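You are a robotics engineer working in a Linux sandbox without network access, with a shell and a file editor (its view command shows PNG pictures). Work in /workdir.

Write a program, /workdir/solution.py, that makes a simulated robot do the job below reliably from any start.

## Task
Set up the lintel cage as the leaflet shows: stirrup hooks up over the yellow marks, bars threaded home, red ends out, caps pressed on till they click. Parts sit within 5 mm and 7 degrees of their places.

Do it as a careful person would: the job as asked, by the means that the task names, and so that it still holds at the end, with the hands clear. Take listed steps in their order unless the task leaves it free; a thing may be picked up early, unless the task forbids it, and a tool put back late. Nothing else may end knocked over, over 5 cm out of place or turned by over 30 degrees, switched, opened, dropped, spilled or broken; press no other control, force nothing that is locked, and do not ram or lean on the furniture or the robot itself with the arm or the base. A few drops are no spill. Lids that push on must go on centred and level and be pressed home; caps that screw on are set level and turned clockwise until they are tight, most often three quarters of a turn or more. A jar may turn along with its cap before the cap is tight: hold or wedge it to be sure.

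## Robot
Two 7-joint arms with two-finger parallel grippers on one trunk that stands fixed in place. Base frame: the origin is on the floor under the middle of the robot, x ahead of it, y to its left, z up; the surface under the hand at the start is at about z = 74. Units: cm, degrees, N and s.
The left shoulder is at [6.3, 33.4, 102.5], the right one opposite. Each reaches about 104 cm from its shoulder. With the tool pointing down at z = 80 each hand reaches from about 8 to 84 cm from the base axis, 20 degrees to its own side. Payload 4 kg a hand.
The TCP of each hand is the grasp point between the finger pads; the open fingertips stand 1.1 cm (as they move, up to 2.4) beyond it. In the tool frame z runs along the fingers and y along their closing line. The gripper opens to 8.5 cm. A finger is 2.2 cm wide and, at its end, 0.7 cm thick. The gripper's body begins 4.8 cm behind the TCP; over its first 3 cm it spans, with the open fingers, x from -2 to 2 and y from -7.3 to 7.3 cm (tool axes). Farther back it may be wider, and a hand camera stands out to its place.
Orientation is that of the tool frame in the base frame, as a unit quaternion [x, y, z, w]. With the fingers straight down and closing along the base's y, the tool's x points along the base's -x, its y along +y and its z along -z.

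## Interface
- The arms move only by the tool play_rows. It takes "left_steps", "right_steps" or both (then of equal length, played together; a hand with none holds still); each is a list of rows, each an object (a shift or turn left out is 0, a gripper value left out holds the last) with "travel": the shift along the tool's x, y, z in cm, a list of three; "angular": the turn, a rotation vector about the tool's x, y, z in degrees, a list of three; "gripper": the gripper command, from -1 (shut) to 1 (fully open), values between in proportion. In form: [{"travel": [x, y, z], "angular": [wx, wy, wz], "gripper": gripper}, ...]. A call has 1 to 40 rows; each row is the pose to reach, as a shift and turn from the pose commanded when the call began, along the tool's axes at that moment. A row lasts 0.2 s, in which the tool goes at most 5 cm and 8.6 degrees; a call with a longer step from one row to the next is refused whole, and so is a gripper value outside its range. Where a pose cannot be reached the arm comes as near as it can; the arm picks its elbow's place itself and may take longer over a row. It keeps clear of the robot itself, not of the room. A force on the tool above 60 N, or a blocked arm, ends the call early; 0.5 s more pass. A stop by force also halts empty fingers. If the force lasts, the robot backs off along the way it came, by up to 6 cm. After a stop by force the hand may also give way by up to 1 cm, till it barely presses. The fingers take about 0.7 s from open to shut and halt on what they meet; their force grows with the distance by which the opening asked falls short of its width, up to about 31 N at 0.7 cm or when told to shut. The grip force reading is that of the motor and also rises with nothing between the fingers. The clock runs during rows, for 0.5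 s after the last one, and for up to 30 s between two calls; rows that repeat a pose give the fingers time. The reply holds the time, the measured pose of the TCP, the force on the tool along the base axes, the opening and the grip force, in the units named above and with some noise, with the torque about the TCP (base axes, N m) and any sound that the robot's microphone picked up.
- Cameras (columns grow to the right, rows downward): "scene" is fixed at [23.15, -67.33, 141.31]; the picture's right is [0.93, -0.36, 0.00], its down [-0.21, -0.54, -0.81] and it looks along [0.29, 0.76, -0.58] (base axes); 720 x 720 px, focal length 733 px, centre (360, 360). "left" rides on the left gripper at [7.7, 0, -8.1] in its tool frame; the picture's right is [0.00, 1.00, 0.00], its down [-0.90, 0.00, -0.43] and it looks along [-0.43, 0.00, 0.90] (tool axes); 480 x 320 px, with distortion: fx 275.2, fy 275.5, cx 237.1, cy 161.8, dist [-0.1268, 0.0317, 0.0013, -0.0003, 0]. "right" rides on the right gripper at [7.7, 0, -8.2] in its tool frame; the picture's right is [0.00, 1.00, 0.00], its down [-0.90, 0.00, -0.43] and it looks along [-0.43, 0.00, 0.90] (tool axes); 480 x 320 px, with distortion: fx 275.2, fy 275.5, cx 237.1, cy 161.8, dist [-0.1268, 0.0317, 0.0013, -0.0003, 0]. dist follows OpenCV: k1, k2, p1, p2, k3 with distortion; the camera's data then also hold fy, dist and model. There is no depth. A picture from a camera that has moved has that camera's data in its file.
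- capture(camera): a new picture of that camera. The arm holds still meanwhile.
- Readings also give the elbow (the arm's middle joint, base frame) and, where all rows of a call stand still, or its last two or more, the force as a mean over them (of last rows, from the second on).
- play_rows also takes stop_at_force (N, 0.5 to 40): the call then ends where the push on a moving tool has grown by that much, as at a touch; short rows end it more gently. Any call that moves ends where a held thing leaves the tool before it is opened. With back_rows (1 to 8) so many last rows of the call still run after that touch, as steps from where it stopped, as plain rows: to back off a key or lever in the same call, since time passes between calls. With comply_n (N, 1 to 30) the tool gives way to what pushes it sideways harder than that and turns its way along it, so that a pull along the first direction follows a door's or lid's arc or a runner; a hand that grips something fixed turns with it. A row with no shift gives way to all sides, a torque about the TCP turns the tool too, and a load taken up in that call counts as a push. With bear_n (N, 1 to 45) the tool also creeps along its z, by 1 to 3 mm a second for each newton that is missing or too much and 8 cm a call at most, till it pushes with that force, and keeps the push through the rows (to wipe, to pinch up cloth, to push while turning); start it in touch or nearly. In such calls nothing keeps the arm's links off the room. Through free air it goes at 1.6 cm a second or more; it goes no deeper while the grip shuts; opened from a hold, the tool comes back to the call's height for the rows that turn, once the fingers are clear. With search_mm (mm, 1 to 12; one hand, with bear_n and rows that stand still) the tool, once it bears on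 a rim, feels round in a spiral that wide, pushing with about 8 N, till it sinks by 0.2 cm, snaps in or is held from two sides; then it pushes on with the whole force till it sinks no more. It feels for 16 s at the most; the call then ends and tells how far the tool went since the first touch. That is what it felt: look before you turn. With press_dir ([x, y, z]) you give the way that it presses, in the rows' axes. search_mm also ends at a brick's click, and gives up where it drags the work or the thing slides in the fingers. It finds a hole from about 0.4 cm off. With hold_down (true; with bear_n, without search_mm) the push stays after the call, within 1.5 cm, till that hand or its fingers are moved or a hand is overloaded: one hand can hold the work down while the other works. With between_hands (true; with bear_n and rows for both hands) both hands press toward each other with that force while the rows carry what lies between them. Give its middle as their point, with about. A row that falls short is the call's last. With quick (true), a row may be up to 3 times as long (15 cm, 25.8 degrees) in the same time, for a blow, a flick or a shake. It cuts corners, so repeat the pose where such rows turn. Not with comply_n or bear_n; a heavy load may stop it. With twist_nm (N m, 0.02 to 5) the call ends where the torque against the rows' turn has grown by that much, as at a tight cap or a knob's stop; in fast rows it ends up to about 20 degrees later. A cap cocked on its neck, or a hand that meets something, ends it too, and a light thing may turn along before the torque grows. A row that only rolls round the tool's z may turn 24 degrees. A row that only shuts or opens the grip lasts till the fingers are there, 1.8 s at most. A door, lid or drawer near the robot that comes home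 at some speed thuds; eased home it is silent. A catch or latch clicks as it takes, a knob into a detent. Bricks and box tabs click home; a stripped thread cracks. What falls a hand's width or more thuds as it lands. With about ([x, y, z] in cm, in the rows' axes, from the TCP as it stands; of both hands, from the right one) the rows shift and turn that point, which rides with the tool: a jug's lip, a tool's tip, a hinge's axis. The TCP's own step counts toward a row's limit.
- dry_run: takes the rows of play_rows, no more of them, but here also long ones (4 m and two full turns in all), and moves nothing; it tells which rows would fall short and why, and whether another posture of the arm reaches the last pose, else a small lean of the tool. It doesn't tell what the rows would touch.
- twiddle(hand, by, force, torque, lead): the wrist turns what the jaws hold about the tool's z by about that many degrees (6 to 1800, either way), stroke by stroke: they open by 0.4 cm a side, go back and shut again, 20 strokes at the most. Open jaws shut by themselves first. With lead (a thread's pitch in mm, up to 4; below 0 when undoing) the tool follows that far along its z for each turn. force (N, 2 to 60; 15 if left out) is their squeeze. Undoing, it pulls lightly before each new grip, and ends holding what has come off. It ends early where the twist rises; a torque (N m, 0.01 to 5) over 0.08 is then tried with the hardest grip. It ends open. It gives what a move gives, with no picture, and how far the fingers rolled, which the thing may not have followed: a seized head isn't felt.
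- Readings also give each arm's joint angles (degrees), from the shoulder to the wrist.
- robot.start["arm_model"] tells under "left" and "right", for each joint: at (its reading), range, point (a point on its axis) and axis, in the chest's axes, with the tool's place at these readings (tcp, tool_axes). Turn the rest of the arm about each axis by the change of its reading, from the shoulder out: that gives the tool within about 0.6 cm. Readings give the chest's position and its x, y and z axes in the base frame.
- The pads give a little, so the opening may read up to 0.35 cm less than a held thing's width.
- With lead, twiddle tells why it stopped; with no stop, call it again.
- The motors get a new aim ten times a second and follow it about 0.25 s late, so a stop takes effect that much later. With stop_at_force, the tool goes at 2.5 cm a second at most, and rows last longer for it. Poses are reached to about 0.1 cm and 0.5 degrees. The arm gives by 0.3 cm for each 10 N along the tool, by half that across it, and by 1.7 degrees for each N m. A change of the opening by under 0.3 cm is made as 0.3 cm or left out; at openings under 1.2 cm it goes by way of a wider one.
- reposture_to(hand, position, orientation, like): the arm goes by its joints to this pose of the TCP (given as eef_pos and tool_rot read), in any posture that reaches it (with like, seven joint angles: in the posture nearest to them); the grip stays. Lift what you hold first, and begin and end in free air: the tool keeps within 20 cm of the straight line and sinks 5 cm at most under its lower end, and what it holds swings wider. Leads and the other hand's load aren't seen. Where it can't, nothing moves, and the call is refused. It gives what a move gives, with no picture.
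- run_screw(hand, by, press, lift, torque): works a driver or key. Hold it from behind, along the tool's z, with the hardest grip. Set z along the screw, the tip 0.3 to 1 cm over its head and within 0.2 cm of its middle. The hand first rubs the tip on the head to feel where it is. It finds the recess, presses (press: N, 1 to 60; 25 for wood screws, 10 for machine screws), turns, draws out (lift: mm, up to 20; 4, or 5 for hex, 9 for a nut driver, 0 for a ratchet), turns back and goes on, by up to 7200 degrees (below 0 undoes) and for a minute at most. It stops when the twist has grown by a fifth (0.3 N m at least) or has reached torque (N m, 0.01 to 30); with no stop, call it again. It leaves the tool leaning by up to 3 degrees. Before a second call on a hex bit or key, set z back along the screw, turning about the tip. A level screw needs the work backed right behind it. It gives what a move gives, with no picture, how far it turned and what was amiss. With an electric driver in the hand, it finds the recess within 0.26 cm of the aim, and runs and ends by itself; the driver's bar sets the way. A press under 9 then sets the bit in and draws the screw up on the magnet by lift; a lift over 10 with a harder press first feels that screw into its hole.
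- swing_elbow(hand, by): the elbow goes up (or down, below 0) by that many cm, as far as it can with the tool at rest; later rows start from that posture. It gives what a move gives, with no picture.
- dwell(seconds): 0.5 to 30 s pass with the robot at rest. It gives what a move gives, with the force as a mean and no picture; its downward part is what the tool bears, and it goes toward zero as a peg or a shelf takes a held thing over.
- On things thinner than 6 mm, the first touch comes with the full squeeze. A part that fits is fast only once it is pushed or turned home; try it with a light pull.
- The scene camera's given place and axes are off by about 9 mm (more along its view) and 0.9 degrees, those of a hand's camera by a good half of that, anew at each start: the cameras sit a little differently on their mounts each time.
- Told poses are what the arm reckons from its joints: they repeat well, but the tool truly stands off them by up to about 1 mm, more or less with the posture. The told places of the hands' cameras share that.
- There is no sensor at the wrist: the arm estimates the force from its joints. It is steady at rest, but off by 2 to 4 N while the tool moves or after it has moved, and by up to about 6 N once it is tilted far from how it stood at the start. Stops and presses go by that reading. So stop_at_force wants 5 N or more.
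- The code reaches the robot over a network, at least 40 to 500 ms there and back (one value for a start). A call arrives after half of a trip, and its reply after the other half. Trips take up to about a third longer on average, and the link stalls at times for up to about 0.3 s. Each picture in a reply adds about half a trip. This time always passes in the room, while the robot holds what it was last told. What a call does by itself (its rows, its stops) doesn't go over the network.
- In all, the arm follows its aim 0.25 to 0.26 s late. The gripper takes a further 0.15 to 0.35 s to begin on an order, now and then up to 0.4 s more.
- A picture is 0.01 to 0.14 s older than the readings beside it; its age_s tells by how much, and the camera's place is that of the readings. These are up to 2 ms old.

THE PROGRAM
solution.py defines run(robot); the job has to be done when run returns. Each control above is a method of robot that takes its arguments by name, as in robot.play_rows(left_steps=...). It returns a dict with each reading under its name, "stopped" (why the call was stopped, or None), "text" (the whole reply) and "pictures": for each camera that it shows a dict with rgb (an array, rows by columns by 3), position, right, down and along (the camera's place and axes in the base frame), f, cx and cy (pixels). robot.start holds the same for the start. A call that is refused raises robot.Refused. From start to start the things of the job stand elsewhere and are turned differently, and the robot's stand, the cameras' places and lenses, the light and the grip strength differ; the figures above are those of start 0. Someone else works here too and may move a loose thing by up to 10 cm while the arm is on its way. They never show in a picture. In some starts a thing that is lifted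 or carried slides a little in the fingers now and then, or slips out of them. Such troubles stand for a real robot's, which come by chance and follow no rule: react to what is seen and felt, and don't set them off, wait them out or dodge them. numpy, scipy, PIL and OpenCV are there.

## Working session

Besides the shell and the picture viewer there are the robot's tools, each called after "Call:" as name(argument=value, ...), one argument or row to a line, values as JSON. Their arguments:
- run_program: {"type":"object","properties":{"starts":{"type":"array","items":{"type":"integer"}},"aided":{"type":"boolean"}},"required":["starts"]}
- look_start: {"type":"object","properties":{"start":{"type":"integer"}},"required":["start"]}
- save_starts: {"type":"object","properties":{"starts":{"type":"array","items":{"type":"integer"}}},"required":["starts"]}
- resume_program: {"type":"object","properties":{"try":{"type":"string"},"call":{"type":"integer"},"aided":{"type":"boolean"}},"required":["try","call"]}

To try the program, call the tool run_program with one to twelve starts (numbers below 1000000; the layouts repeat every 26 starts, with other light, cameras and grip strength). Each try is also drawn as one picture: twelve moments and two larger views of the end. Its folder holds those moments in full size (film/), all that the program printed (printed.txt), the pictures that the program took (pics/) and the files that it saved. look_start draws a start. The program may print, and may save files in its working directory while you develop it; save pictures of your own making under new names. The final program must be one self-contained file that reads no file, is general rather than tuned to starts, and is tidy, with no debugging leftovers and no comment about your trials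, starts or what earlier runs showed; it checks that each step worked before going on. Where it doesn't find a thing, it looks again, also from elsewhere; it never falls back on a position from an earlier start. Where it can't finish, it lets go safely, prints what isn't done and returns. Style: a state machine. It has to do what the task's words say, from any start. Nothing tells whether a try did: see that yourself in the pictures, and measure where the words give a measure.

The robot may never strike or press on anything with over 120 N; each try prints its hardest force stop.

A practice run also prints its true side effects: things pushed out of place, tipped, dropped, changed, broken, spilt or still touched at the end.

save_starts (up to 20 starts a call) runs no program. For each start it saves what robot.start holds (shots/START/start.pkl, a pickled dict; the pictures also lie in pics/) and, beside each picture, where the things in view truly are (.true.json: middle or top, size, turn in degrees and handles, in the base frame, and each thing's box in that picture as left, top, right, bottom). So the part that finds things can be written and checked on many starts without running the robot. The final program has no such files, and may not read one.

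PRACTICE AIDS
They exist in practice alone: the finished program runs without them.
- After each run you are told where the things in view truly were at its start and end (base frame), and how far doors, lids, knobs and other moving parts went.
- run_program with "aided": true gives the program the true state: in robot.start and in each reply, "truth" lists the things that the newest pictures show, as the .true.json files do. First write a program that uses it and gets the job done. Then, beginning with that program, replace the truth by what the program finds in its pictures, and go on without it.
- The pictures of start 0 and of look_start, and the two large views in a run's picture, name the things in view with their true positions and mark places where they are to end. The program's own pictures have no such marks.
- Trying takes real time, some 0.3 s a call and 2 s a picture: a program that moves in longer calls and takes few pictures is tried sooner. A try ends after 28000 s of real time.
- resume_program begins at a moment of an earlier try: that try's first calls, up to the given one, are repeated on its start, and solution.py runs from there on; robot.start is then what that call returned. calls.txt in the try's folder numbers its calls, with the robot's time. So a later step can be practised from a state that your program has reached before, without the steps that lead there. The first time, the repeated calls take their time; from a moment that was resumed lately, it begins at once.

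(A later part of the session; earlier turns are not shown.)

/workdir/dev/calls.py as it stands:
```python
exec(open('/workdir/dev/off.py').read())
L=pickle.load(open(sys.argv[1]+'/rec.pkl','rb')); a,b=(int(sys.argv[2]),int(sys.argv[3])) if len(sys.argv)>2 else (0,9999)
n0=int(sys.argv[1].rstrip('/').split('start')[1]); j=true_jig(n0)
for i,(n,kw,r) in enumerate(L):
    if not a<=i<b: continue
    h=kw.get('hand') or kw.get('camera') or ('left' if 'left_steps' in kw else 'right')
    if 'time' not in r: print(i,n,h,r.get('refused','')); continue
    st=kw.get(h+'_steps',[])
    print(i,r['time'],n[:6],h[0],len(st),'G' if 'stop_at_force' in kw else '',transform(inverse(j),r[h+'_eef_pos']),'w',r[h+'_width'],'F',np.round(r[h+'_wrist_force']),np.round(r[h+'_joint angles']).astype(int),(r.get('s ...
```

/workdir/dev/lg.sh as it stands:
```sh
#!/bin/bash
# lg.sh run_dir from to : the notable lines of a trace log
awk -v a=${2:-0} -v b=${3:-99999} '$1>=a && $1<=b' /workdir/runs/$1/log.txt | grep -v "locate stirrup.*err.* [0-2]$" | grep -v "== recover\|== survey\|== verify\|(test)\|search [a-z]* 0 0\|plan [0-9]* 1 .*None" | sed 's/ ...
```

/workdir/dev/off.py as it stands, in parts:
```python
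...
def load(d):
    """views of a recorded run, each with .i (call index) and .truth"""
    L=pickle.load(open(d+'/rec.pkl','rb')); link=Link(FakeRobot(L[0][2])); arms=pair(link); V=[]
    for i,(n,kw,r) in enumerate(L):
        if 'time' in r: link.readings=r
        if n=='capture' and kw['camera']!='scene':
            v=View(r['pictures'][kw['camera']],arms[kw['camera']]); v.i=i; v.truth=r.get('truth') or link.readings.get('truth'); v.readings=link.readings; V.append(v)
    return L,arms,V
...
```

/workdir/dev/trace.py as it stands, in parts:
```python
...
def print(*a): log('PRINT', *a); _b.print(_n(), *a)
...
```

Call:
run_program(
  starts=[2,3,6,7,11,12],
  aided=true,
)

```text
start 2: the program ran to its end; ended at 938 s after 484 calls; force stops 0; side effects: none; picture: runs/025_start2/film.png
truly, at the start (base frame, cm): lintel stirrup middle [49.0, 38.8, 80.3], turned -89.0 degrees; lintel stirrup middle [49.1, 33.9, 80.3], turned -89.0 degrees; lintel stirrup middle [49.2, 28.9, 80.3], turned -89.0 degrees; lintel stirrup middle [49.3, 23.9, 80.3], turned -89.0 degrees; lintel stirrup middle [49.5, 18.9, 80.3], turned -89.0 degrees; red-ended bar middle [46.3, -10.1, 76.1], turned -179.0 degrees; red-ended bar middle [50.1, -10.0, 76.1], turned 1.0 degrees; red-ended bar middle [54.1, -9.9, 76.1], turned 1.0 degrees; red-ended bar middle [58.3, -9.8, 76.1], turned -179.0 degrees; mushroom cap middle [76.0, -2.3, 76.4], turned 177.0 degrees; mushroom cap middle [76.2, -10.1, 76.4], turned 177.0 degrees; mushroom cap middle [76.4, -17.9, 76.4], turned 177.0 degrees; mushroom cap middle [76.6, -25.7, 76.4], turned 177.0 degrees
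truly, at the end (base frame, cm): lintel stirrup middle [66.5, 37.5, 83.0], turned -89.0 degrees; lintel stirrup middle [66.6, 31.9, 83.0], turned 92.0 degrees; lintel stirrup middle [66.9, 26.3, 83.0], turned -89.0 degrees; lintel stirrup middle [66.9, 20.9, 83.0], turned 92.0 degrees; lintel stirrup middle [67.2, 15.5, 83.0], turned -88.0 degrees; red-ended bar middle [46.3, -10.1, 76.1], turned -179.0 degrees; red-ended bar middle [50.1, -10.0, 76.1], turned 1.0 degrees; red-ended bar middle [63.8, 23.6, 78.8], turned 1.0 degrees; red-ended bar middle [70.0, 23.8, 78.8], turned -179.0 degrees; mushroom cap middle [76.0, -2.3, 76.4], turned 177.0 degrees; mushroom cap middle [83.4, -41.4, 75.6], turned -90.0 degrees; mushroom cap middle [70.4, 4.9, 78.8], turned 2.0 degrees; mushroom cap middle [71.6, -6.2, 75.6], turned -155.0 degrees
168 thread_bar: the held thing left the tool (test)
199 lift: stopped in row 11 (right hand): the held thing left the tool
299 thread_bar: the held thing left the tool (test)
321 verify: the lower near bar does not sit in its place
363 press_cap: the held thing left the tool (test)
418 press_cap: the held thing left the tool (test)
449 set_down: out of the left arm's reach
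450 set_down: out of the left arm's reach
451 set_down: out of the left arm's reach
452 set_down: out of the left arm's reach
453 set_down: out of the left arm's reach
454 set_down: out of the left arm's reach
455 set_down: out of the left arm's reach
456 set_down: out of the left arm's reach
457 set_down: out of the left arm's reach
458 set_down: out of the left arm's reach
459 set_down: out of the left arm's reach
460 set_down: out of the left arm's reach
461 set_down: out of the left arm's reach
462 set_down: out of the left arm's reach
463 set_down: out of the left arm's reach
464 set_down: out of the left arm's reach
465 set_down: out of the left arm's reach
466 set_down: out of the left arm's reach
467 set_down: out of the left arm's reach
468 set_down: out of the left arm's reach
469 set_down: out of the left arm's reach
470 set_down: out of the left arm's reach
471 set_down: out of the left arm's reach
472 set_down: out of the left arm's reach
484 Not done: lower near cap, upper far bar, upper near bar, upper far cap, upper near cap

start 3: the program ran to its end; ended at 2442 s after 1126 calls; force stops 1, the hardest at 72 N; side effects: none; picture: runs/025_start3/film.png
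truly, at the start (base frame, cm): lintel stirrup middle [40.0, 30.7, 80.3], turned -90.0 degrees; lintel stirrup middle [40.0, 25.7, 80.3], turned -90.0 degrees; lintel stirrup middle [40.0, 20.7, 80.3], turned -90.0 degrees; lintel stirrup middle [40.0, 15.7, 80.3], turned -90.0 degrees; lintel stirrup middle [39.9, 10.7, 80.3], turned -90.0 degrees; red-ended bar middle [35.9, -18.1, 76.1], turned 180.0 degrees; red-ended bar middle [39.8, -18.1, 76.1], turned 0.0 degrees; red-ended bar middle [43.8, -18.2, 76.1], turned 0.0 degrees; red-ended bar middle [47.9, -18.2, 76.1], turned 180.0 degrees; mushroom cap middle [65.9, -11.2, 76.4], turned 176.0 degrees; mushroom cap middle [65.9, -19.0, 76.4], turned 176.0 degrees; mushroom cap middle [65.8, -26.8, 76.4], turned 176.0 degrees; mushroom cap middle [65.8, -34.6, 76.4], turned 176.0 degrees
truly, at the end (base frame, cm): lintel stirrup middle [57.5, 28.9, 83.0], turned -90.0 degrees; lintel stirrup middle [57.4, 23.1, 83.0], turned 90.0 degrees; lintel stirrup middle [57.5, 17.7, 83.0], turned -91.0 degrees; lintel stirrup middle [57.4, 12.2, 83.0], turned 90.0 degrees; lintel stirrup middle [57.5, 6.9, 83.0], turned -90.0 degrees; red-ended bar middle [54.4, 15.1, 87.0], turned 180.0 degrees; red-ended bar middle [60.6, 15.1, 87.0], turned 0.0 degrees; red-ended bar middle [54.3, 15.1, 78.8], turned 0.0 degrees; red-ended bar middle [60.6, 15.1, 78.8], turned 180.0 degrees; mushroom cap middle [57.0, -7.1, 75.6], turned -162.0 degrees; mushroom cap middle [54.3, -3.8, 78.8], turned 0.0 degrees; mushroom cap middle [60.5, -3.8, 78.8], turned 178.0 degrees; mushroom cap middle [60.5, -3.8, 87.0], turned 0.0 degrees
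165 thread_bar: the held thing left the tool (test)
277 thread_bar: the held thing left the tool (test)
315 press_cap: the held thing left the tool (test)
402 lay_down: out of the right arm's reach
546 press_cap: the held thing left the tool (test)
586 press_cap: stopped in row 2 (right hand): the force on the tool passed its limit at 72 N (the readings are from after the stop)
706 lay_down: out of the right arm's reach
707 recover: out of the right arm's reach
765 thread_bar: the held thing left the tool (test)
787 pick: something is in the way of the bar
791 survey: the right hand fell short by 3.2 cm
846 thread_bar: the held thing left the tool (test)
896 pick: the cap is no longer where it was
931 press_cap: the held thing left the tool (test)
983 lift: the held thing left the tool (test)
1001 choose: there is no way to take hold of a cap
1013 choose: there is no way to take hold of a cap
1027 choose: there is no way to take hold of a cap
1040 choose: there is no way to take hold of a cap
1053 choose: there is no way to take hold of a cap
1067 choose: there is no way to take hold of a cap
1080 choose: there is no way to take hold of a cap
1093 choose: there is no way to take hold of a cap
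1107 choose: there is no way to take hold of a cap
1126 Not done: upper near cap

start 6: the program ran to its end; ended at 603 s after 301 calls; force stops 0; side effects: none; picture: runs/025_start6/film.png
truly, at the start (base frame, cm): lintel stirrup middle [41.9, 32.9, 80.3], turned -88.0 degrees; lintel stirrup middle [42.0, 27.9, 80.3], turned -88.0 degrees; lintel stirrup middle [42.2, 22.9, 80.3], turned -88.0 degrees; lintel stirrup middle [42.4, 17.9, 80.3], turned -88.0 degrees; lintel stirrup middle [42.5, 12.9, 80.3], turned -88.0 degrees; red-ended bar middle [39.6, -16.1, 76.1], turned -178.0 degrees; red-ended bar middle [43.4, -16.0, 76.1], turned 2.0 degrees; red-ended bar middle [47.4, -15.8, 76.1], turned 2.0 degrees; red-ended bar middle [51.6, -15.7, 76.1], turned -178.0 degrees; mushroom cap middle [69.2, -8.1, 76.4], turned 178.0 degrees; mushroom cap middle [69.5, -15.9, 76.4], turned 178.0 degrees; mushroom cap middle [69.7, -23.7, 76.4], turned 178.0 degrees; mushroom cap middle [70.0, -31.5, 76.4], turned 178.0 degrees
truly, at the end (base frame, cm): lintel stirrup middle [59.4, 31.7, 83.0], turned -88.0 degrees; lintel stirrup middle [59.7, 26.0, 83.0], turned 91.0 degrees; lintel stirrup middle [59.8, 20.7, 83.0], turned -88.0 degrees; lintel stirrup middle [60.0, 15.0, 83.0], turned 91.0 degrees; lintel stirrup middle [60.2, 9.5, 83.0], turned -88.0 degrees; red-ended bar middle [39.6, -16.1, 76.1], turned -178.0 degrees; red-ended bar middle [43.4, -16.0, 76.1], turned 2.0 degrees; red-ended bar middle [56.8, 17.8, 78.8], turned 2.0 degrees; red-ended bar middle [63.0, 18.0, 78.8], turned -178.0 degrees; mushroom cap middle [64.4, -2.8, 75.6], turned -134.0 degrees; mushroom cap middle [69.5, -15.9, 76.4], turned 178.0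 degrees; mushroom cap middle [69.7, -23.7, 76.4], turned 178.0 degrees; mushroom cap middle [70.0, -31.5, 76.4], turned 178.0 degrees
157 thread_bar: the held thing left the tool (test)
211 thread_bar: the held thing left the tool (test)
271 press_cap: the held thing left the tool (test)
296 press_cap: no clear way for the right hand
296 press_cap: no clear way for the right hand
296 press_cap: no clear way for the right hand
296 lay_down: no clear way for the right hand
296 lay_down: no clear way for the right hand
296 set_down: no clear way for the right hand
296 set_down: no clear way for the right hand
296 set_down: no clear way for the right hand
296 set_down: no clear way for the right hand
296 set_down: no clear way for the right hand
296 set_down: no clear way for the right hand
296 set_down: no clear way for the right hand
296 set_down: no clear way for the right hand
296 set_down: no clear way for the right hand
296 set_down: no clear way for the right hand
296 set_down: no clear way for the right hand
296 set_down: no clear way for the right hand
296 set_down: no clear way for the right hand
296 set_down: no clear way for the right hand
296 set_down: no clear way for the right hand
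296 set_down: no clear way for the right hand
296 set_down: no clear way for the right hand
296 set_down: no clear way for the right hand
296 set_down: no clear way for the right hand
296 set_down: no clear way for the right hand
296 set_down: no clear way for the right hand
296 set_down: no clear way for the right hand
301 Not done: lower far cap, lower near cap, upper far bar, upper near bar, upper far cap, upper near cap

start 7: the program ran to its end; ended at 1556 s after 830 calls; force stops 0; side effects: none; picture: runs/025_start7/film.png
truly, at the start (base frame, cm): lintel stirrup middle [40.2, 44.3, 80.3], turned -86.0 degrees; lintel stirrup middle [40.5, 39.3, 80.3], turned -86.0 degrees; lintel stirrup middle [40.8, 34.3, 80.3], turned -86.0 degrees; lintel stirrup middle [41.2, 29.3, 80.3], turned -86.0 degrees; lintel stirrup middle [41.5, 24.3, 80.3], turned -86.0 degrees; red-ended bar middle [39.5, -4.8, 76.1], turned -176.0 degrees; red-ended bar middle [43.3, -4.5, 76.1], turned 4.0 degrees; red-ended bar middle [47.3, -4.3, 76.1], turned 4.0 degrees; red-ended bar middle [51.4, -4.0, 76.1], turned -176.0 degrees; mushroom cap middle [68.9, 4.2, 76.4], turned 180.0 degrees; mushroom cap middle [69.4, -3.6, 76.4], turned 180.0 degrees; mushroom cap middle [69.9, -11.4, 76.4], turned 180.0 degrees; mushroom cap middle [70.4, -19.2, 76.4], turned 180.0 degrees
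truly, at the end (base frame, cm): lintel stirrup middle [57.8, 43.7, 83.0], turned -86.0 degrees; lintel stirrup middle [58.1, 37.9, 83.0], turned 94.0 degrees; lintel stirrup middle [58.5, 32.6, 83.0], turned -86.0 degrees; lintel stirrup middle [58.9, 27.1, 83.0], turned 94.0 degrees; lintel stirrup middle [59.3, 21.4, 83.0], turned -86.0 degrees; red-ended bar middle [55.5, 29.6, 87.0], turned -176.0 degrees; red-ended bar middle [61.8, 30.0, 87.0], turned 4.0 degrees; red-ended bar middle [55.6, 29.6, 78.8], turned 4.0 degrees; red-ended bar middle [61.8, 30.0, 78.8], turned -176.0 degrees; mushroom cap middle [56.8, 10.8, 78.8], turned 4.0 degrees; mushroom cap middle [63.0, 11.2, 78.8], turned -179.0 degrees; mushroom cap middle [56.8, 10.8, 87.0], turned 4.0 degrees; mushroom cap middle [63.0, 11.2, 87.0], turned 4.0 degrees
161 thread_bar: the held thing left the tool (test)
189 lift: the bar is caught on something
190 lay_down: stopped in row 6 (right hand): the held thing left the tool
217 lift: the bar is caught on something
218 lay_down: stopped in row 6 (right hand): the arm was blocked
219 lay_down: stopped in row 6 (right hand): the arm was blocked
220 lay_down: stopped in row 6 (right hand): the arm was blocked
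221 lay_down: stopped in row 5 (right hand): the arm was blocked
223 set_down: stopped in row 3 (right hand): the arm was blocked
225 set_down: stopped in row 3 (right hand): the arm was blocked
229 set_down: stopped in row 3 (right hand): the arm was blocked
230 set_down: stopped in row 2 (right hand): the held thing left the tool
232 recover: out of the right arm's reach
280 thread_bar: the held thing left the tool (test)
341 press_cap: the held thing left the tool (test)
374 press_cap: stopped in row 18 (right hand): the held thing left the tool
425 press_cap: the held thing left the tool (test)
449 press_cap: stopped in row 4 (right hand): the held thing left the tool
498 thread_bar: the held thing left the tool (test)
568 thread_bar: the held thing left the tool (test)
592 lift: the held thing left the tool (test)
628 lay_down: out of the left arm's reach
706 press_cap: the held thing left the tool (test)
830 The cage is set up.

start 11: the program ran to its end; ended at 1539 s after 828 calls; force stops 0; side effects: none; picture: runs/025_start11/film.png
truly, at the start (base frame, cm): lintel stirrup middle [55.3, 31.2, 80.3], turned -96.0 degrees; lintel stirrup middle [54.8, 26.2, 80.3], turned -96.0 degrees; lintel stirrup middle [54.3, 21.2, 80.3], turned -96.0 degrees; lintel stirrup middle [53.8, 16.2, 80.3], turned -96.0 degrees; lintel stirrup middle [53.4, 11.3, 80.3], turned -96.0 degrees; red-ended bar middle [46.7, -17.1, 76.1], turned 174.0 degrees; red-ended bar middle [50.5, -17.5, 76.1], turned -6.0 degrees; red-ended bar middle [54.4, -17.9, 76.1], turned -6.0 degrees; red-ended bar middle [58.6, -18.3, 76.1], turned 174.0 degrees; mushroom cap middle [77.1, -13.0, 76.4], turned 170.0 degrees; mushroom cap middle [76.4, -20.8, 76.4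], turned 170.0 degrees; mushroom cap middle [75.6, -28.5, 76.4], turned 170.0 degrees; mushroom cap middle [74.8, -36.3, 76.4], turned 170.0 degrees
truly, at the end (base frame, cm): lintel stirrup middle [72.5, 27.8, 83.0], turned -96.0 degrees; lintel stirrup middle [72.0, 22.2, 83.0], turned 84.0 degrees; lintel stirrup middle [71.4, 16.8, 83.0], turned -96.0 degrees; lintel stirrup middle [70.9, 11.2, 83.0], turned 85.0 degrees; lintel stirrup middle [70.3, 5.6, 83.0], turned -96.0 degrees; red-ended bar middle [68.1, 14.3, 87.0], turned 174.0 degrees; red-ended bar middle [74.3, 13.6, 87.0], turned -6.0 degrees; red-ended bar middle [68.1, 14.2, 78.8], turned -6.0 degrees; red-ended bar middle [74.3, 13.6, 78.8], turned 174.0 degrees; mushroom cap middle [72.5, -5.2, 87.0], turned 174.0 degrees; mushroom cap middle [66.3, -4.6, 78.8], turned -6.0 degrees; mushroom cap middle [72.5, -5.2, 78.8], turned -5.0 degrees; mushroom cap middle [79.8, 0.8, 75.6], turned -92.0 degrees
173 thread_bar: the held thing left the tool (test)
286 thread_bar: the held thing left the tool (test)
317 verify: the lower near bar does not sit in its place
344 press_cap: the held thing left the tool (test)
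398 press_cap: the held thing left the tool (test)
472 thread_bar: the held thing left the tool (test)
500 thread_bar: the held thing left the tool (test)
522 verify: the upper near bar does not sit in its place
557 press_cap: the held thing left the tool (test)
567 verify: the upper far cap does not sit in its place
585 choose: there is no way to take hold of a cap
615 choose: there is no way to take hold of a cap
643 choose: there is no way to take hold of a cap
671 choose: there is no way to take hold of a cap
699 choose: there is no way to take hold of a cap
727 choose: there is no way to take hold of a cap
741 choose: there is no way to take hold of a cap
755 choose: there is no way to take hold of a cap
769 choose: there is no way to take hold of a cap
797 choose: there is no way to take hold of a cap
828 Not done: upper near cap

start 12: the program ran to its end; ended at 1955 s after 997 calls; force stops 0; side effects: none; picture: runs/025_start12/film.png
truly, at the start (base frame, cm): lintel stirrup middle [48.5, 42.6, 80.3], turned -92.0 degrees; lintel stirrup middle [48.3, 37.6, 80.3], turned -92.0 degrees; lintel stirrup middle [48.1, 32.6, 80.3], turned -92.0 degrees; lintel stirrup middle [48.0, 27.6, 80.3], turned -92.0 degrees; lintel stirrup middle [47.8, 22.6, 80.3], turned -92.0 degrees; red-ended bar middle [42.9, -6.2, 76.1], turned 178.0 degrees; red-ended bar middle [46.7, -6.3, 76.1], turned -2.0 degrees; red-ended bar middle [50.7, -6.4, 76.1], turned -2.0 degrees; red-ended bar middle [54.8, -6.6, 76.1], turned 178.0 degrees; mushroom cap middle [73.0, -0.2, 76.4], turned 174.0 degrees; mushroom cap middle [72.7, -8.0, 76.4], turned 174.0 degrees; mushroom cap middle [72.4, -15.8, 76.4], turned 174.0 degrees; mushroom cap middle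 [72.2, -23.6, 76.4], turned 174.0 degrees
truly, at the end (base frame, cm): lintel stirrup middle [66.0, 40.1, 83.0], turned -92.0 degrees; lintel stirrup middle [65.7, 34.5, 83.0], turned 87.0 degrees; lintel stirrup middle [65.5, 28.9, 83.0], turned -92.0 degrees; lintel stirrup middle [65.3, 23.5, 83.0], turned 89.0 degrees; lintel stirrup middle [65.2, 18.2, 83.0], turned -92.0 degrees; red-ended bar middle [62.3, 26.5, 87.0], turned 178.0 degrees; red-ended bar middle [68.5, 26.3, 87.0], turned 178.0 degrees; red-ended bar middle [62.3, 26.5, 78.8], turned -2.0 degrees; red-ended bar middle [68.6, 26.3, 78.8], turned 178.0 degrees; mushroom cap middle [67.9, 7.4, 87.0], turned 178.0 degrees; mushroom cap middle [61.7, 7.6, 78.8], turned -2.0 degrees; mushroom cap middle [61.6, 7.6, 87.0], turned -2.0 degrees; mushroom cap middle [67.9, 7.4, 78.8], turned 178.0 degrees
156 thread_bar: the held thing left the tool (test)
266 thread_bar: the held thing left the tool (test)
304 press_cap: the held thing left the tool (test)
409 press_cap: the held thing left the tool (test)
459 press_cap: the cap has not clicked
501 press_cap: the cap has not clicked
598 thread_bar: the held thing left the tool (test)
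693 thread_bar: the held thing left the tool (test)
756 lay_down: the held thing left the tool (test)
815 pick: something is in the way of the cap
822 survey: the right hand fell short by 9.7 cm
867 lift: the cap is caught on something
871 lay_down: the held thing left the tool (test)
872 lay_down: stopped in row 4 (right hand): the arm was blocked
873 lay_down: stopped in row 5 (right hand): the arm was blocked
874 lay_down: stopped in row 4 (right hand): the arm was blocked
875 set_down: stopped in row 4 (right hand): the arm was blocked
876 set_down: stopped in row 4 (right hand): the arm was blocked
877 set_down: stopped in row 4 (right hand): the arm was blocked
878 set_down: stopped in row 4 (right hand): the arm was blocked
879 set_down: stopped in row 4 (right hand): the arm was blocked
880 set_down: stopped in row 2 (right hand): the held thing left the tool
882 recover: out of the right arm's reach
906 lift: the cap is caught on something
907 lay_down: stopped in row 4 (right hand): the held thing left the tool
997 The cage is set up.
```

```bash
cd /workdir; dev/lg.sh 025_start2 160 452 | grep -v "locate cap.* 90$" | grep -v "locate bar.* -35\.[0-9]* -1\.[345].* 90$"; python dev/calls.py runs/025_start2 440 452
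```

```text
166 load [0.83] 1 change [ 0.06 -0.33 0.44 -0.23 -0.02 0.16] err [ 0.01 -0.2 0.11] 90
168 DROPPED bar [ 3.05 -38.69 1.33 -0.21 0.26 0.09]
193 search bar 1 1 views 6
193 locate bar [0.93] [ 2.97 -38.37 -3.12 -0.08 0.1 -0.15] err [ 0.01 0.21 -0.23] 90
193 plan 325 1 cpu 0.4 [3.87 1.23 1.9 ] [-0. -2. 2.15] [-0. -0. -1.]
193 == pick lower far bar
195 locate bar [0.94] [ 2.99 -38.37 -3.16 -0.18 0.1 -0.17] err [ 0.03 0.21 -0.27] 90
198 == lift lower far bar
199 ! stopped in row 11 (right hand): the held thing left the tool None F [-0.4 -0.1 -0.8]
199 PRINT lift: stopped in row 11 (right hand): the held thing left the tool
214 search bar 1 1 views 6
214 locate bar [0.92] [ 3.06 -38.47 -3.09 0. 0.08 -0.56] err [ 0. 0.22 -0.19] 90
214 plan 325 1 cpu 0.3 [3.87 1.04 3.2 ] [-0. -2. 2.15] [-0. -0. -1.]
214 == pick lower far bar
216 locate bar [1.0] [ 2.99 -38.49 -3.11 -0.16 0.08 -0.6 ] err [-0.07 0.2 -0.21] 90
219 == lift lower far bar
224 load [0.7] 1 change [-0. 0.19 0.17 -0.03 0.11 0.15] err [-0.05 0.37 0.04] 90
224 == lay_down lower far bar
233 load [0.8] 1 change [ 0.01 0.03 0.01 0.01 -0.01 -0.3 ] err [-0.02 0.35 0.02] 90
235 let go [ -9.52 -35.92 -1.3 -0.07 0.17 -0.18] F [-1.1 0.03 -1.5 ] err [-0.03 0.44 -0.01] 90
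256 search bar 1 1 views 6
256 locate bar [0.86] [ -9.48 -36.19 -1.51 -0.15 0.06 -0.06] err [ 0. 0.07 -0.22] 90
256 == pick lower far bar
258 locate bar [0.7] [ -9.46 -36.19 -1.56 -0.02 0.06 0.02] err [ 0.02 0.07 -0.27] 90
261 == thread_bar lower far bar
268 load [0.8] 1 change [ 0.09 -0.28 0.29 -0.64 -0.04 0.07] err [ 0.02 -0.18 0.12] 90
272 let go [ 3.11 -15.93 1.41 0.14 -0.22 0.14] F [-1.13 -0.97 0.3 ] err [ 0.06 -0.15 -0. ] 91
274 == pick lower far bar
276 locate bar [0.66] [ 3.04 -15.81 1.39 0.16 0. 0.13] err [-0.01 -0.03 -0.02] 90
279 == thread_bar lower far bar
280 ! stopped in row 29 (right hand): the force on the tool change None F [-2.2 -1.3 -0.6]
281 let go [ 3.07 -2.86 1.21 -0.4 -0.16 0.06] F [-3.1 -3.82 1.2 ] err [-0.02 -0.08 -0.21] 90
285 locate bar [0.6] [ 3.22 -2.63 1.28 -0.24 -0. -0.34] err [ 0.13 0.14 -0.14] 90
285 == pick lower near bar
287 locate bar [0.84] [-13.67 -35.92 -1.6 0.49 -0.35 0.09] err [ 0.01 0.13 -0.31] 90
290 == thread_bar lower near bar
296 load [0.81] 1 change [ 0.04 -0.23 -0.06 0.01 -0.01 0.08] err [ 0.06 -0.08 -0.03] 90
299 DROPPED bar [ -3.16 -19.04 1.3 -0.05 0.12 0.31]
299 == thread_bar lower near bar
302 load [0.57] 11 change [ 0.01 0.08 -0.16 6.65 -0.06 0.36] err [0.02 1.15 0.13] 96
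304 let go [ -3.14 -15.99 1.32 -0.07 -0.1 -0.31] F [-3.33 -1.12 3. ] err [ 0.05 1.13 -0.1 ] 90
306 == pick lower near bar
310 locate bar [0.5] [ -3.23 -15.88 1.33 -0.88 0.01 0.4 ] err [-0.05 1.24 -0.08] 90
313 == thread_bar lower near bar
314 ! stopped in row 27 (right hand): the force on the tool change None F [-3.4 -1.5 2.6]
315 let go [-3.24 -3.32 1.56 -0.4 -0.05 0.26] F [-3.99 -3.6 3.8 ] err [-0.08 1.2 -0.16] 92
321 locate bar [0.51] [-3.24 -3.24 1.5 -0.16 0. -0.23] err [-0.28 1.38 0.18] 90
321 PRINT verify: the lower near bar does not sit in its place
344 locate bar [0.89] [-17.72 -36.22 -1.41 -0.32 -0.46 -0.17] err [-0.04 -0.18 -0.12] 90
344 locate bar [0.87] [-21.55 -36.19 -1.47 -0.09 -0.56 -0.13] err [-0.07 -0.14 -0.17] 90
344 search bar 1 1 views 6
344 locate bar [0.79] [-2.98 -4.39 1.15 -0.33 0.08 -1. ] err [-0.02 0.23 -0.17] 90
344 == pick lower near bar
346 locate bar [0.43] [-2.99 -4.27 1.12 -0.41 0.08 -0.99] err [-0.03 0.35 -0.19] 90
349 == thread_bar lower near bar
350 ! stopped in row 7 (right hand): the force on the tool changed None F [-1.7 -1.7 -0.7]
351 let go [-3.18 -2.53 0.99 -0.57 -0.03 0.18] F [-2.51 -4.04 -0.8 ] err [-0.06 0.28 -0.43] 90
355 locate bar [0.42] [-3.18 -2.48 0.97 -0.71 0.01 0.04] err [-0.07 0.33 -0.44] 90
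355 == pick lower far cap
360 == press_cap lower far cap
363 DROPPED cap [ 3.12 -25.58 3.38 -0.06 -0.19 0.14]
380 locate bar [0.84] [-17.67 -36.3 -1.49 -0.04 -0.48 -0.01] err [ 0.01 -0.25 -0.19] 90
380 locate bar [0.86] [-21.52 -36.27 -1.38 -0.58 -0.63 -0.08] err [-0.04 -0.22 -0.08] 90
380 search cap 1 1 views 6
380 locate cap [0.9] [ 3.88 -32.74 -1.93 -11.92 28.9 -153.07] err [-0.03 0.07 -0.14] 70
380 == pick lower far cap
385 == press_cap lower far cap
394 load [0.74] 1 change [ 0.04 -0.12 0.1 3.18 0.03 -0.03] err [-0.03 -0.02 -0.05] 91
397 load [0.79] 1 change [-0. -0.02 0.06 0.89 -0.02 0.09] err [0.01 0.01 0.01] 88
399 ! stopped in row 10 (right hand): the force on the tool change None F [-1. -0.2 -1.1]
400 ! stopped in row 8 (right hand): it sank and bears again, or i None F [ 0.5 -1.8 -1.5]
403 ! snap F [ -2.6 -28.4 1.2]
404 let go [ 2.96 -21.68 1.46 -1.06 1.31 -1.21] F [ 0.19 -4.11 -1.9 ] err [ 0.06 -0. -0.05] 90
410 plan 73 8 cpu 0.3 None
410 plan 73 6 cpu 0.4 None
410 == pick lower near cap
415 == press_cap lower near cap
418 DROPPED cap [ -0.35 -34.41 3.44 -0.24 0. -0.56]
435 locate cap [0.91] [ 3.88 -32.74 -1.9 -10.82 28.64 -152.23] err [-0.04 0.06 -0.11] 70
435 search cap 1 1 views 6
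435 locate cap [0.85] [ 1.35 -47.52 -1.5 38.45 95.3 104.16] err [-0.08 0.03 -0. ] 180
435 plan 73 6 cpu 1.0 [2.9 0.14 4.05] [-0. 2.73 0.94] [-0.06 -0.43 -0.9 ]
435 == pick lower near cap
437 locate cap [0.87] [ 1.33 -47.57 -1.56 39.52 96.07 104.21] err [-0.1 -0.02 -0.06] 180
440 == lift lower near cap
448 load [1.0] 1 change [ 0.05 -0.07 -0.14 3.04 -0.24 0.41] err [-0.08 -0.11 -0.2 ] 178
448 == set_down lower near cap
449 PRINT set_down: out of the left arm's reach
449 == set_down lower near cap
450 PRINT set_down: out of the left arm's reach
450 == set_down lower near cap
451 PRINT set_down: out of the left arm's reach
451 == set_down lower near cap
452 PRINT set_down: out of the left arm's reach
452 == set_down lower near cap
440 860.9 play_r r 1  [  1.49 -46.63   1.19] w 1.89 F [-2. -0.  1.] [25 74 14 31 10 89 54]  
441 865.2 play_r r 18 G [  1.5  -46.67  10.2 ] w 1.89 F [-0. -1. -2.] [ 24  70  14  24  10 100  58]  
442 870.8 play_r l 24  [ -9.88 -39.71  16.98] w 8.51 F [-1. -1. -3.] [ 32  39 -26  91  75  28  56]  
443 871.8 play_r l 6  [ -9.87 -39.74  17.07] w 8.51 F [-1. -2. -2.] [ 32  39 -26  91  75  28  56]  
444 872.8 play_r l 6  [ -9.87 -39.74  17.06] w 8.51 F [-1. -2. -2.] [ 32  39 -26  91  75  28  56]  
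445 873.7 play_r l 12  [-10.01 -39.7   17.17] w 8.51 F [-1. -3. -2.] [ 32  39 -26  92  75  28  56]  
446 876.4 play_r l 24  [ -9.69 -37.19  19.64] w 8.51 F [-1. -2. -0.] [ 25  36 -31  92  69  30  21]  
447 877.4 play_r l 6  [ -9.7  -37.21  19.61] w 8.51 F [-1. -2. -1.] [ 25  36 -31  92  69  30  21]  
448 capture right 
449 878.7 play_r l 22  [ -9.69 -37.21  19.62] w 8.51 F [-1. -2. -1.] [ 25  36 -31  92  69  30  21]  
450 879.7 play_r l 22  [ -9.69 -37.21  19.62] w 8.51 F [-1. -2. -1.] [ 25  36 -31  92  69  30  21]  
451 880.8 play_r l 22  [ -9.69 -37.21  19.62] w 8.51 F [-1. -2. -1.] [ 25  36 -31  92  69  30  21]  
```

```bash
cd /workdir; dev/lg.sh 025_start2 380 436 | grep "locate cap"; python - <<'E'
import pickle
L=pickle.load(open('runs/025_start2/rec.pkl','rb'))
for i in (442,449): print(L[i][2]['text'][:900]); print(L[i][2]['left_elbow'],L[i][2]['right_elbow'])
print(L[0][2]['arm_model']['right'])
E
```

```text
380 locate cap [0.9] [ 8.42 -36.78 -1.1 -1. -3.53 -1.19] err [ 0.01 0.04 -0.11] 90
380 locate cap [0.93] [ 8.41 -28.97 -1.1 -0.69 -10.79 -0.08] err [ 0. 0.05 -0.11] 90
380 locate cap [0.9] [ 8.42 -44.55 -1.12 -1.06 10.67 -0.68] err [ 0.02 0.07 -0.13] 90
380 locate cap [0.9] [ 3.88 -32.74 -1.93 -11.92 28.9 -153.07] err [-0.03 0.07 -0.14] 70
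382 locate cap [0.98] [ 8.45 -44.43 -1.12 -0.85 10.68 -0.53] err [ 0.05 0.2 -0.13] 90
410 locate cap [0.9] [ 3.05 -21.71 1.4 -0.05 0.1 -0.58] err [ 0.05 -0.03 -0.02] 90
412 locate cap [1.0] [ 8.5 -36.68 -1.1 -0.81 -3.53 -1.04] err [ 0.09 0.15 -0.11] 90
435 locate cap [0.91] [ 3.88 -32.74 -1.9 -10.82 28.64 -152.23] err [-0.04 0.06 -0.11] 70
435 locate cap [0.91] [ 8.41 -28.98 -1.08 -0.01 -15.05 0.19] err [ 0. 0.04 -0.09] 90
435 locate cap [0.85] [ 1.35 -47.52 -1.5 38.45 95.3 104.16] err [-0.08 0.03 -0. ] 180
time: 870.8
left_eef_pos: [57.93, -13.58, 94.48]
left_tool_rot: [-0.13, 0.921, -0.219, 0.293]
left_wrist_force: [-0.8, -1.4, -2.6]
left_torque: [-0.18, -0.27, 0.26]
left_width: 8.51
left_gripper_force: 0.0
left_joint angles: [31.6, 39.0, -25.5, 91.4, 75.2, 28.2, 55.8]
left_elbow: [28.7, 19.8, 135.41]
left hand out of reach, approached as far as the arm can: row 24 (row 24: the arm would meet the other arm; short by 2.9 cm and 7.0 degrees)
right_eef_pos: [69.48, -20.24, 87.68]
right_tool_rot: [0.774, 0.592, -0.166, 0.153]
right_wrist_force: [-0.1, 0.0, 1.0]
right_torque: [-0.01, -0.08, -0.06]
right_width: 1.89
right_gripper_force: 39.7
right_joint angles: [24.0, 69.6, 13.7, 23.5, 10.3, 99.9, 57.8]
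right_elbow: [42.3, -17.39, 116.99]
left joints allow a turn about the tool's z of: [120.0, -40.0]
chest position: [-0.0, 0.01, 102.47]
chest axes: [[1.0, -0.0001, 0.0], [0.0001, 1.0, 0.0], [0.0
[28.7, 19.8, 135.41] [42.3, -17.39, 116.99]
time: 878.7
left_eef_pos: [58.05, -11.07, 97.12]
left_tool_rot: [-0.465, 0.81, -0.307, 0.183]
left_wrist_force: [-1.4, -2.3, -0.6]
left_torque: [0.03, -0.32, 0.36]
left_width: 8.51
left_gripper_force: 0.0
left_joint angles: [25.2, 36.0, -31.0, 92.2, 68.9, 29.6, 21.0]
left_elbow: [28.39, 23.1, 136.69]
left hand out of reach, approached as far as the arm can: row 1 (row 1: the arm would meet the other arm; short by 3.2 cm and 6.0 degrees)
right_eef_pos: [69.48, -20.24, 87.67]
right_tool_rot: [0.774, 0.592, -0.166, 0.153]
right_wrist_force: [-0.6, 0.0, 0.5]
right_torque: [-0.09, -0.08, -0.05]
right_width: 1.89
right_gripper_force: 39.5
right_joint angles: [24.0, 69.6, 13.7, 23.5, 10.3, 99.9, 57.8]
right_elbow: [42.3, -17.39, 116.99]
left joints allow a turn about the tool's z of: [160.0, 0.0]
chest position: [-0.0, 0.01, 102.47]
chest axes: [[1.0, 0.0, 0.0], [0.0, 1.0, 0.0], [0.0, 0.0, 1.0]
[28.39, 23.1, 136.69] [42.3, -17.39, 116.99]
{'at': [16.82, 20.93, -22.03, 69.1, 7.68, 91.39, 142.7], 'range': [[-175.0, 175.0], [-126.0, 126.0], [-175.0, 175.0], [2.0, 145.0], [-175.0, 175.0], [-117.0, 117.0], [-175.0, 175.0]], 'point': [[6.0, -33.0, -12.84], [6.16, -33.51, 0.0], [13.53, -31.95, 19.65], [20.34, -29.27, 39.39], [36.52, -16.13, 39.97], [44.93, -9.7, 40.22], [44.91, -9.68, 23.48]], 'axis': [[0.0, 0.0, 1.0], [-0.2894, 0.9572, 0.0], [-0.3419, -0.1034, -0.934], [-0.6037, 0.7859, 0.134], [-0.7948, -0.6064, -0.0239], [-0.6066, 0.795, 0.0005], [0.0006, -0.0001, 1.0]], 'slides': [False, False, False, False, False, False, False], 'tcp': [44.9, -9.68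, 9.27], 'tool_axes': [[-1.0, -0.0008, 0.0006], [-0.0008, 1.0, 0.0001], [-0.0006, 0.0001, -1.0]]}
```

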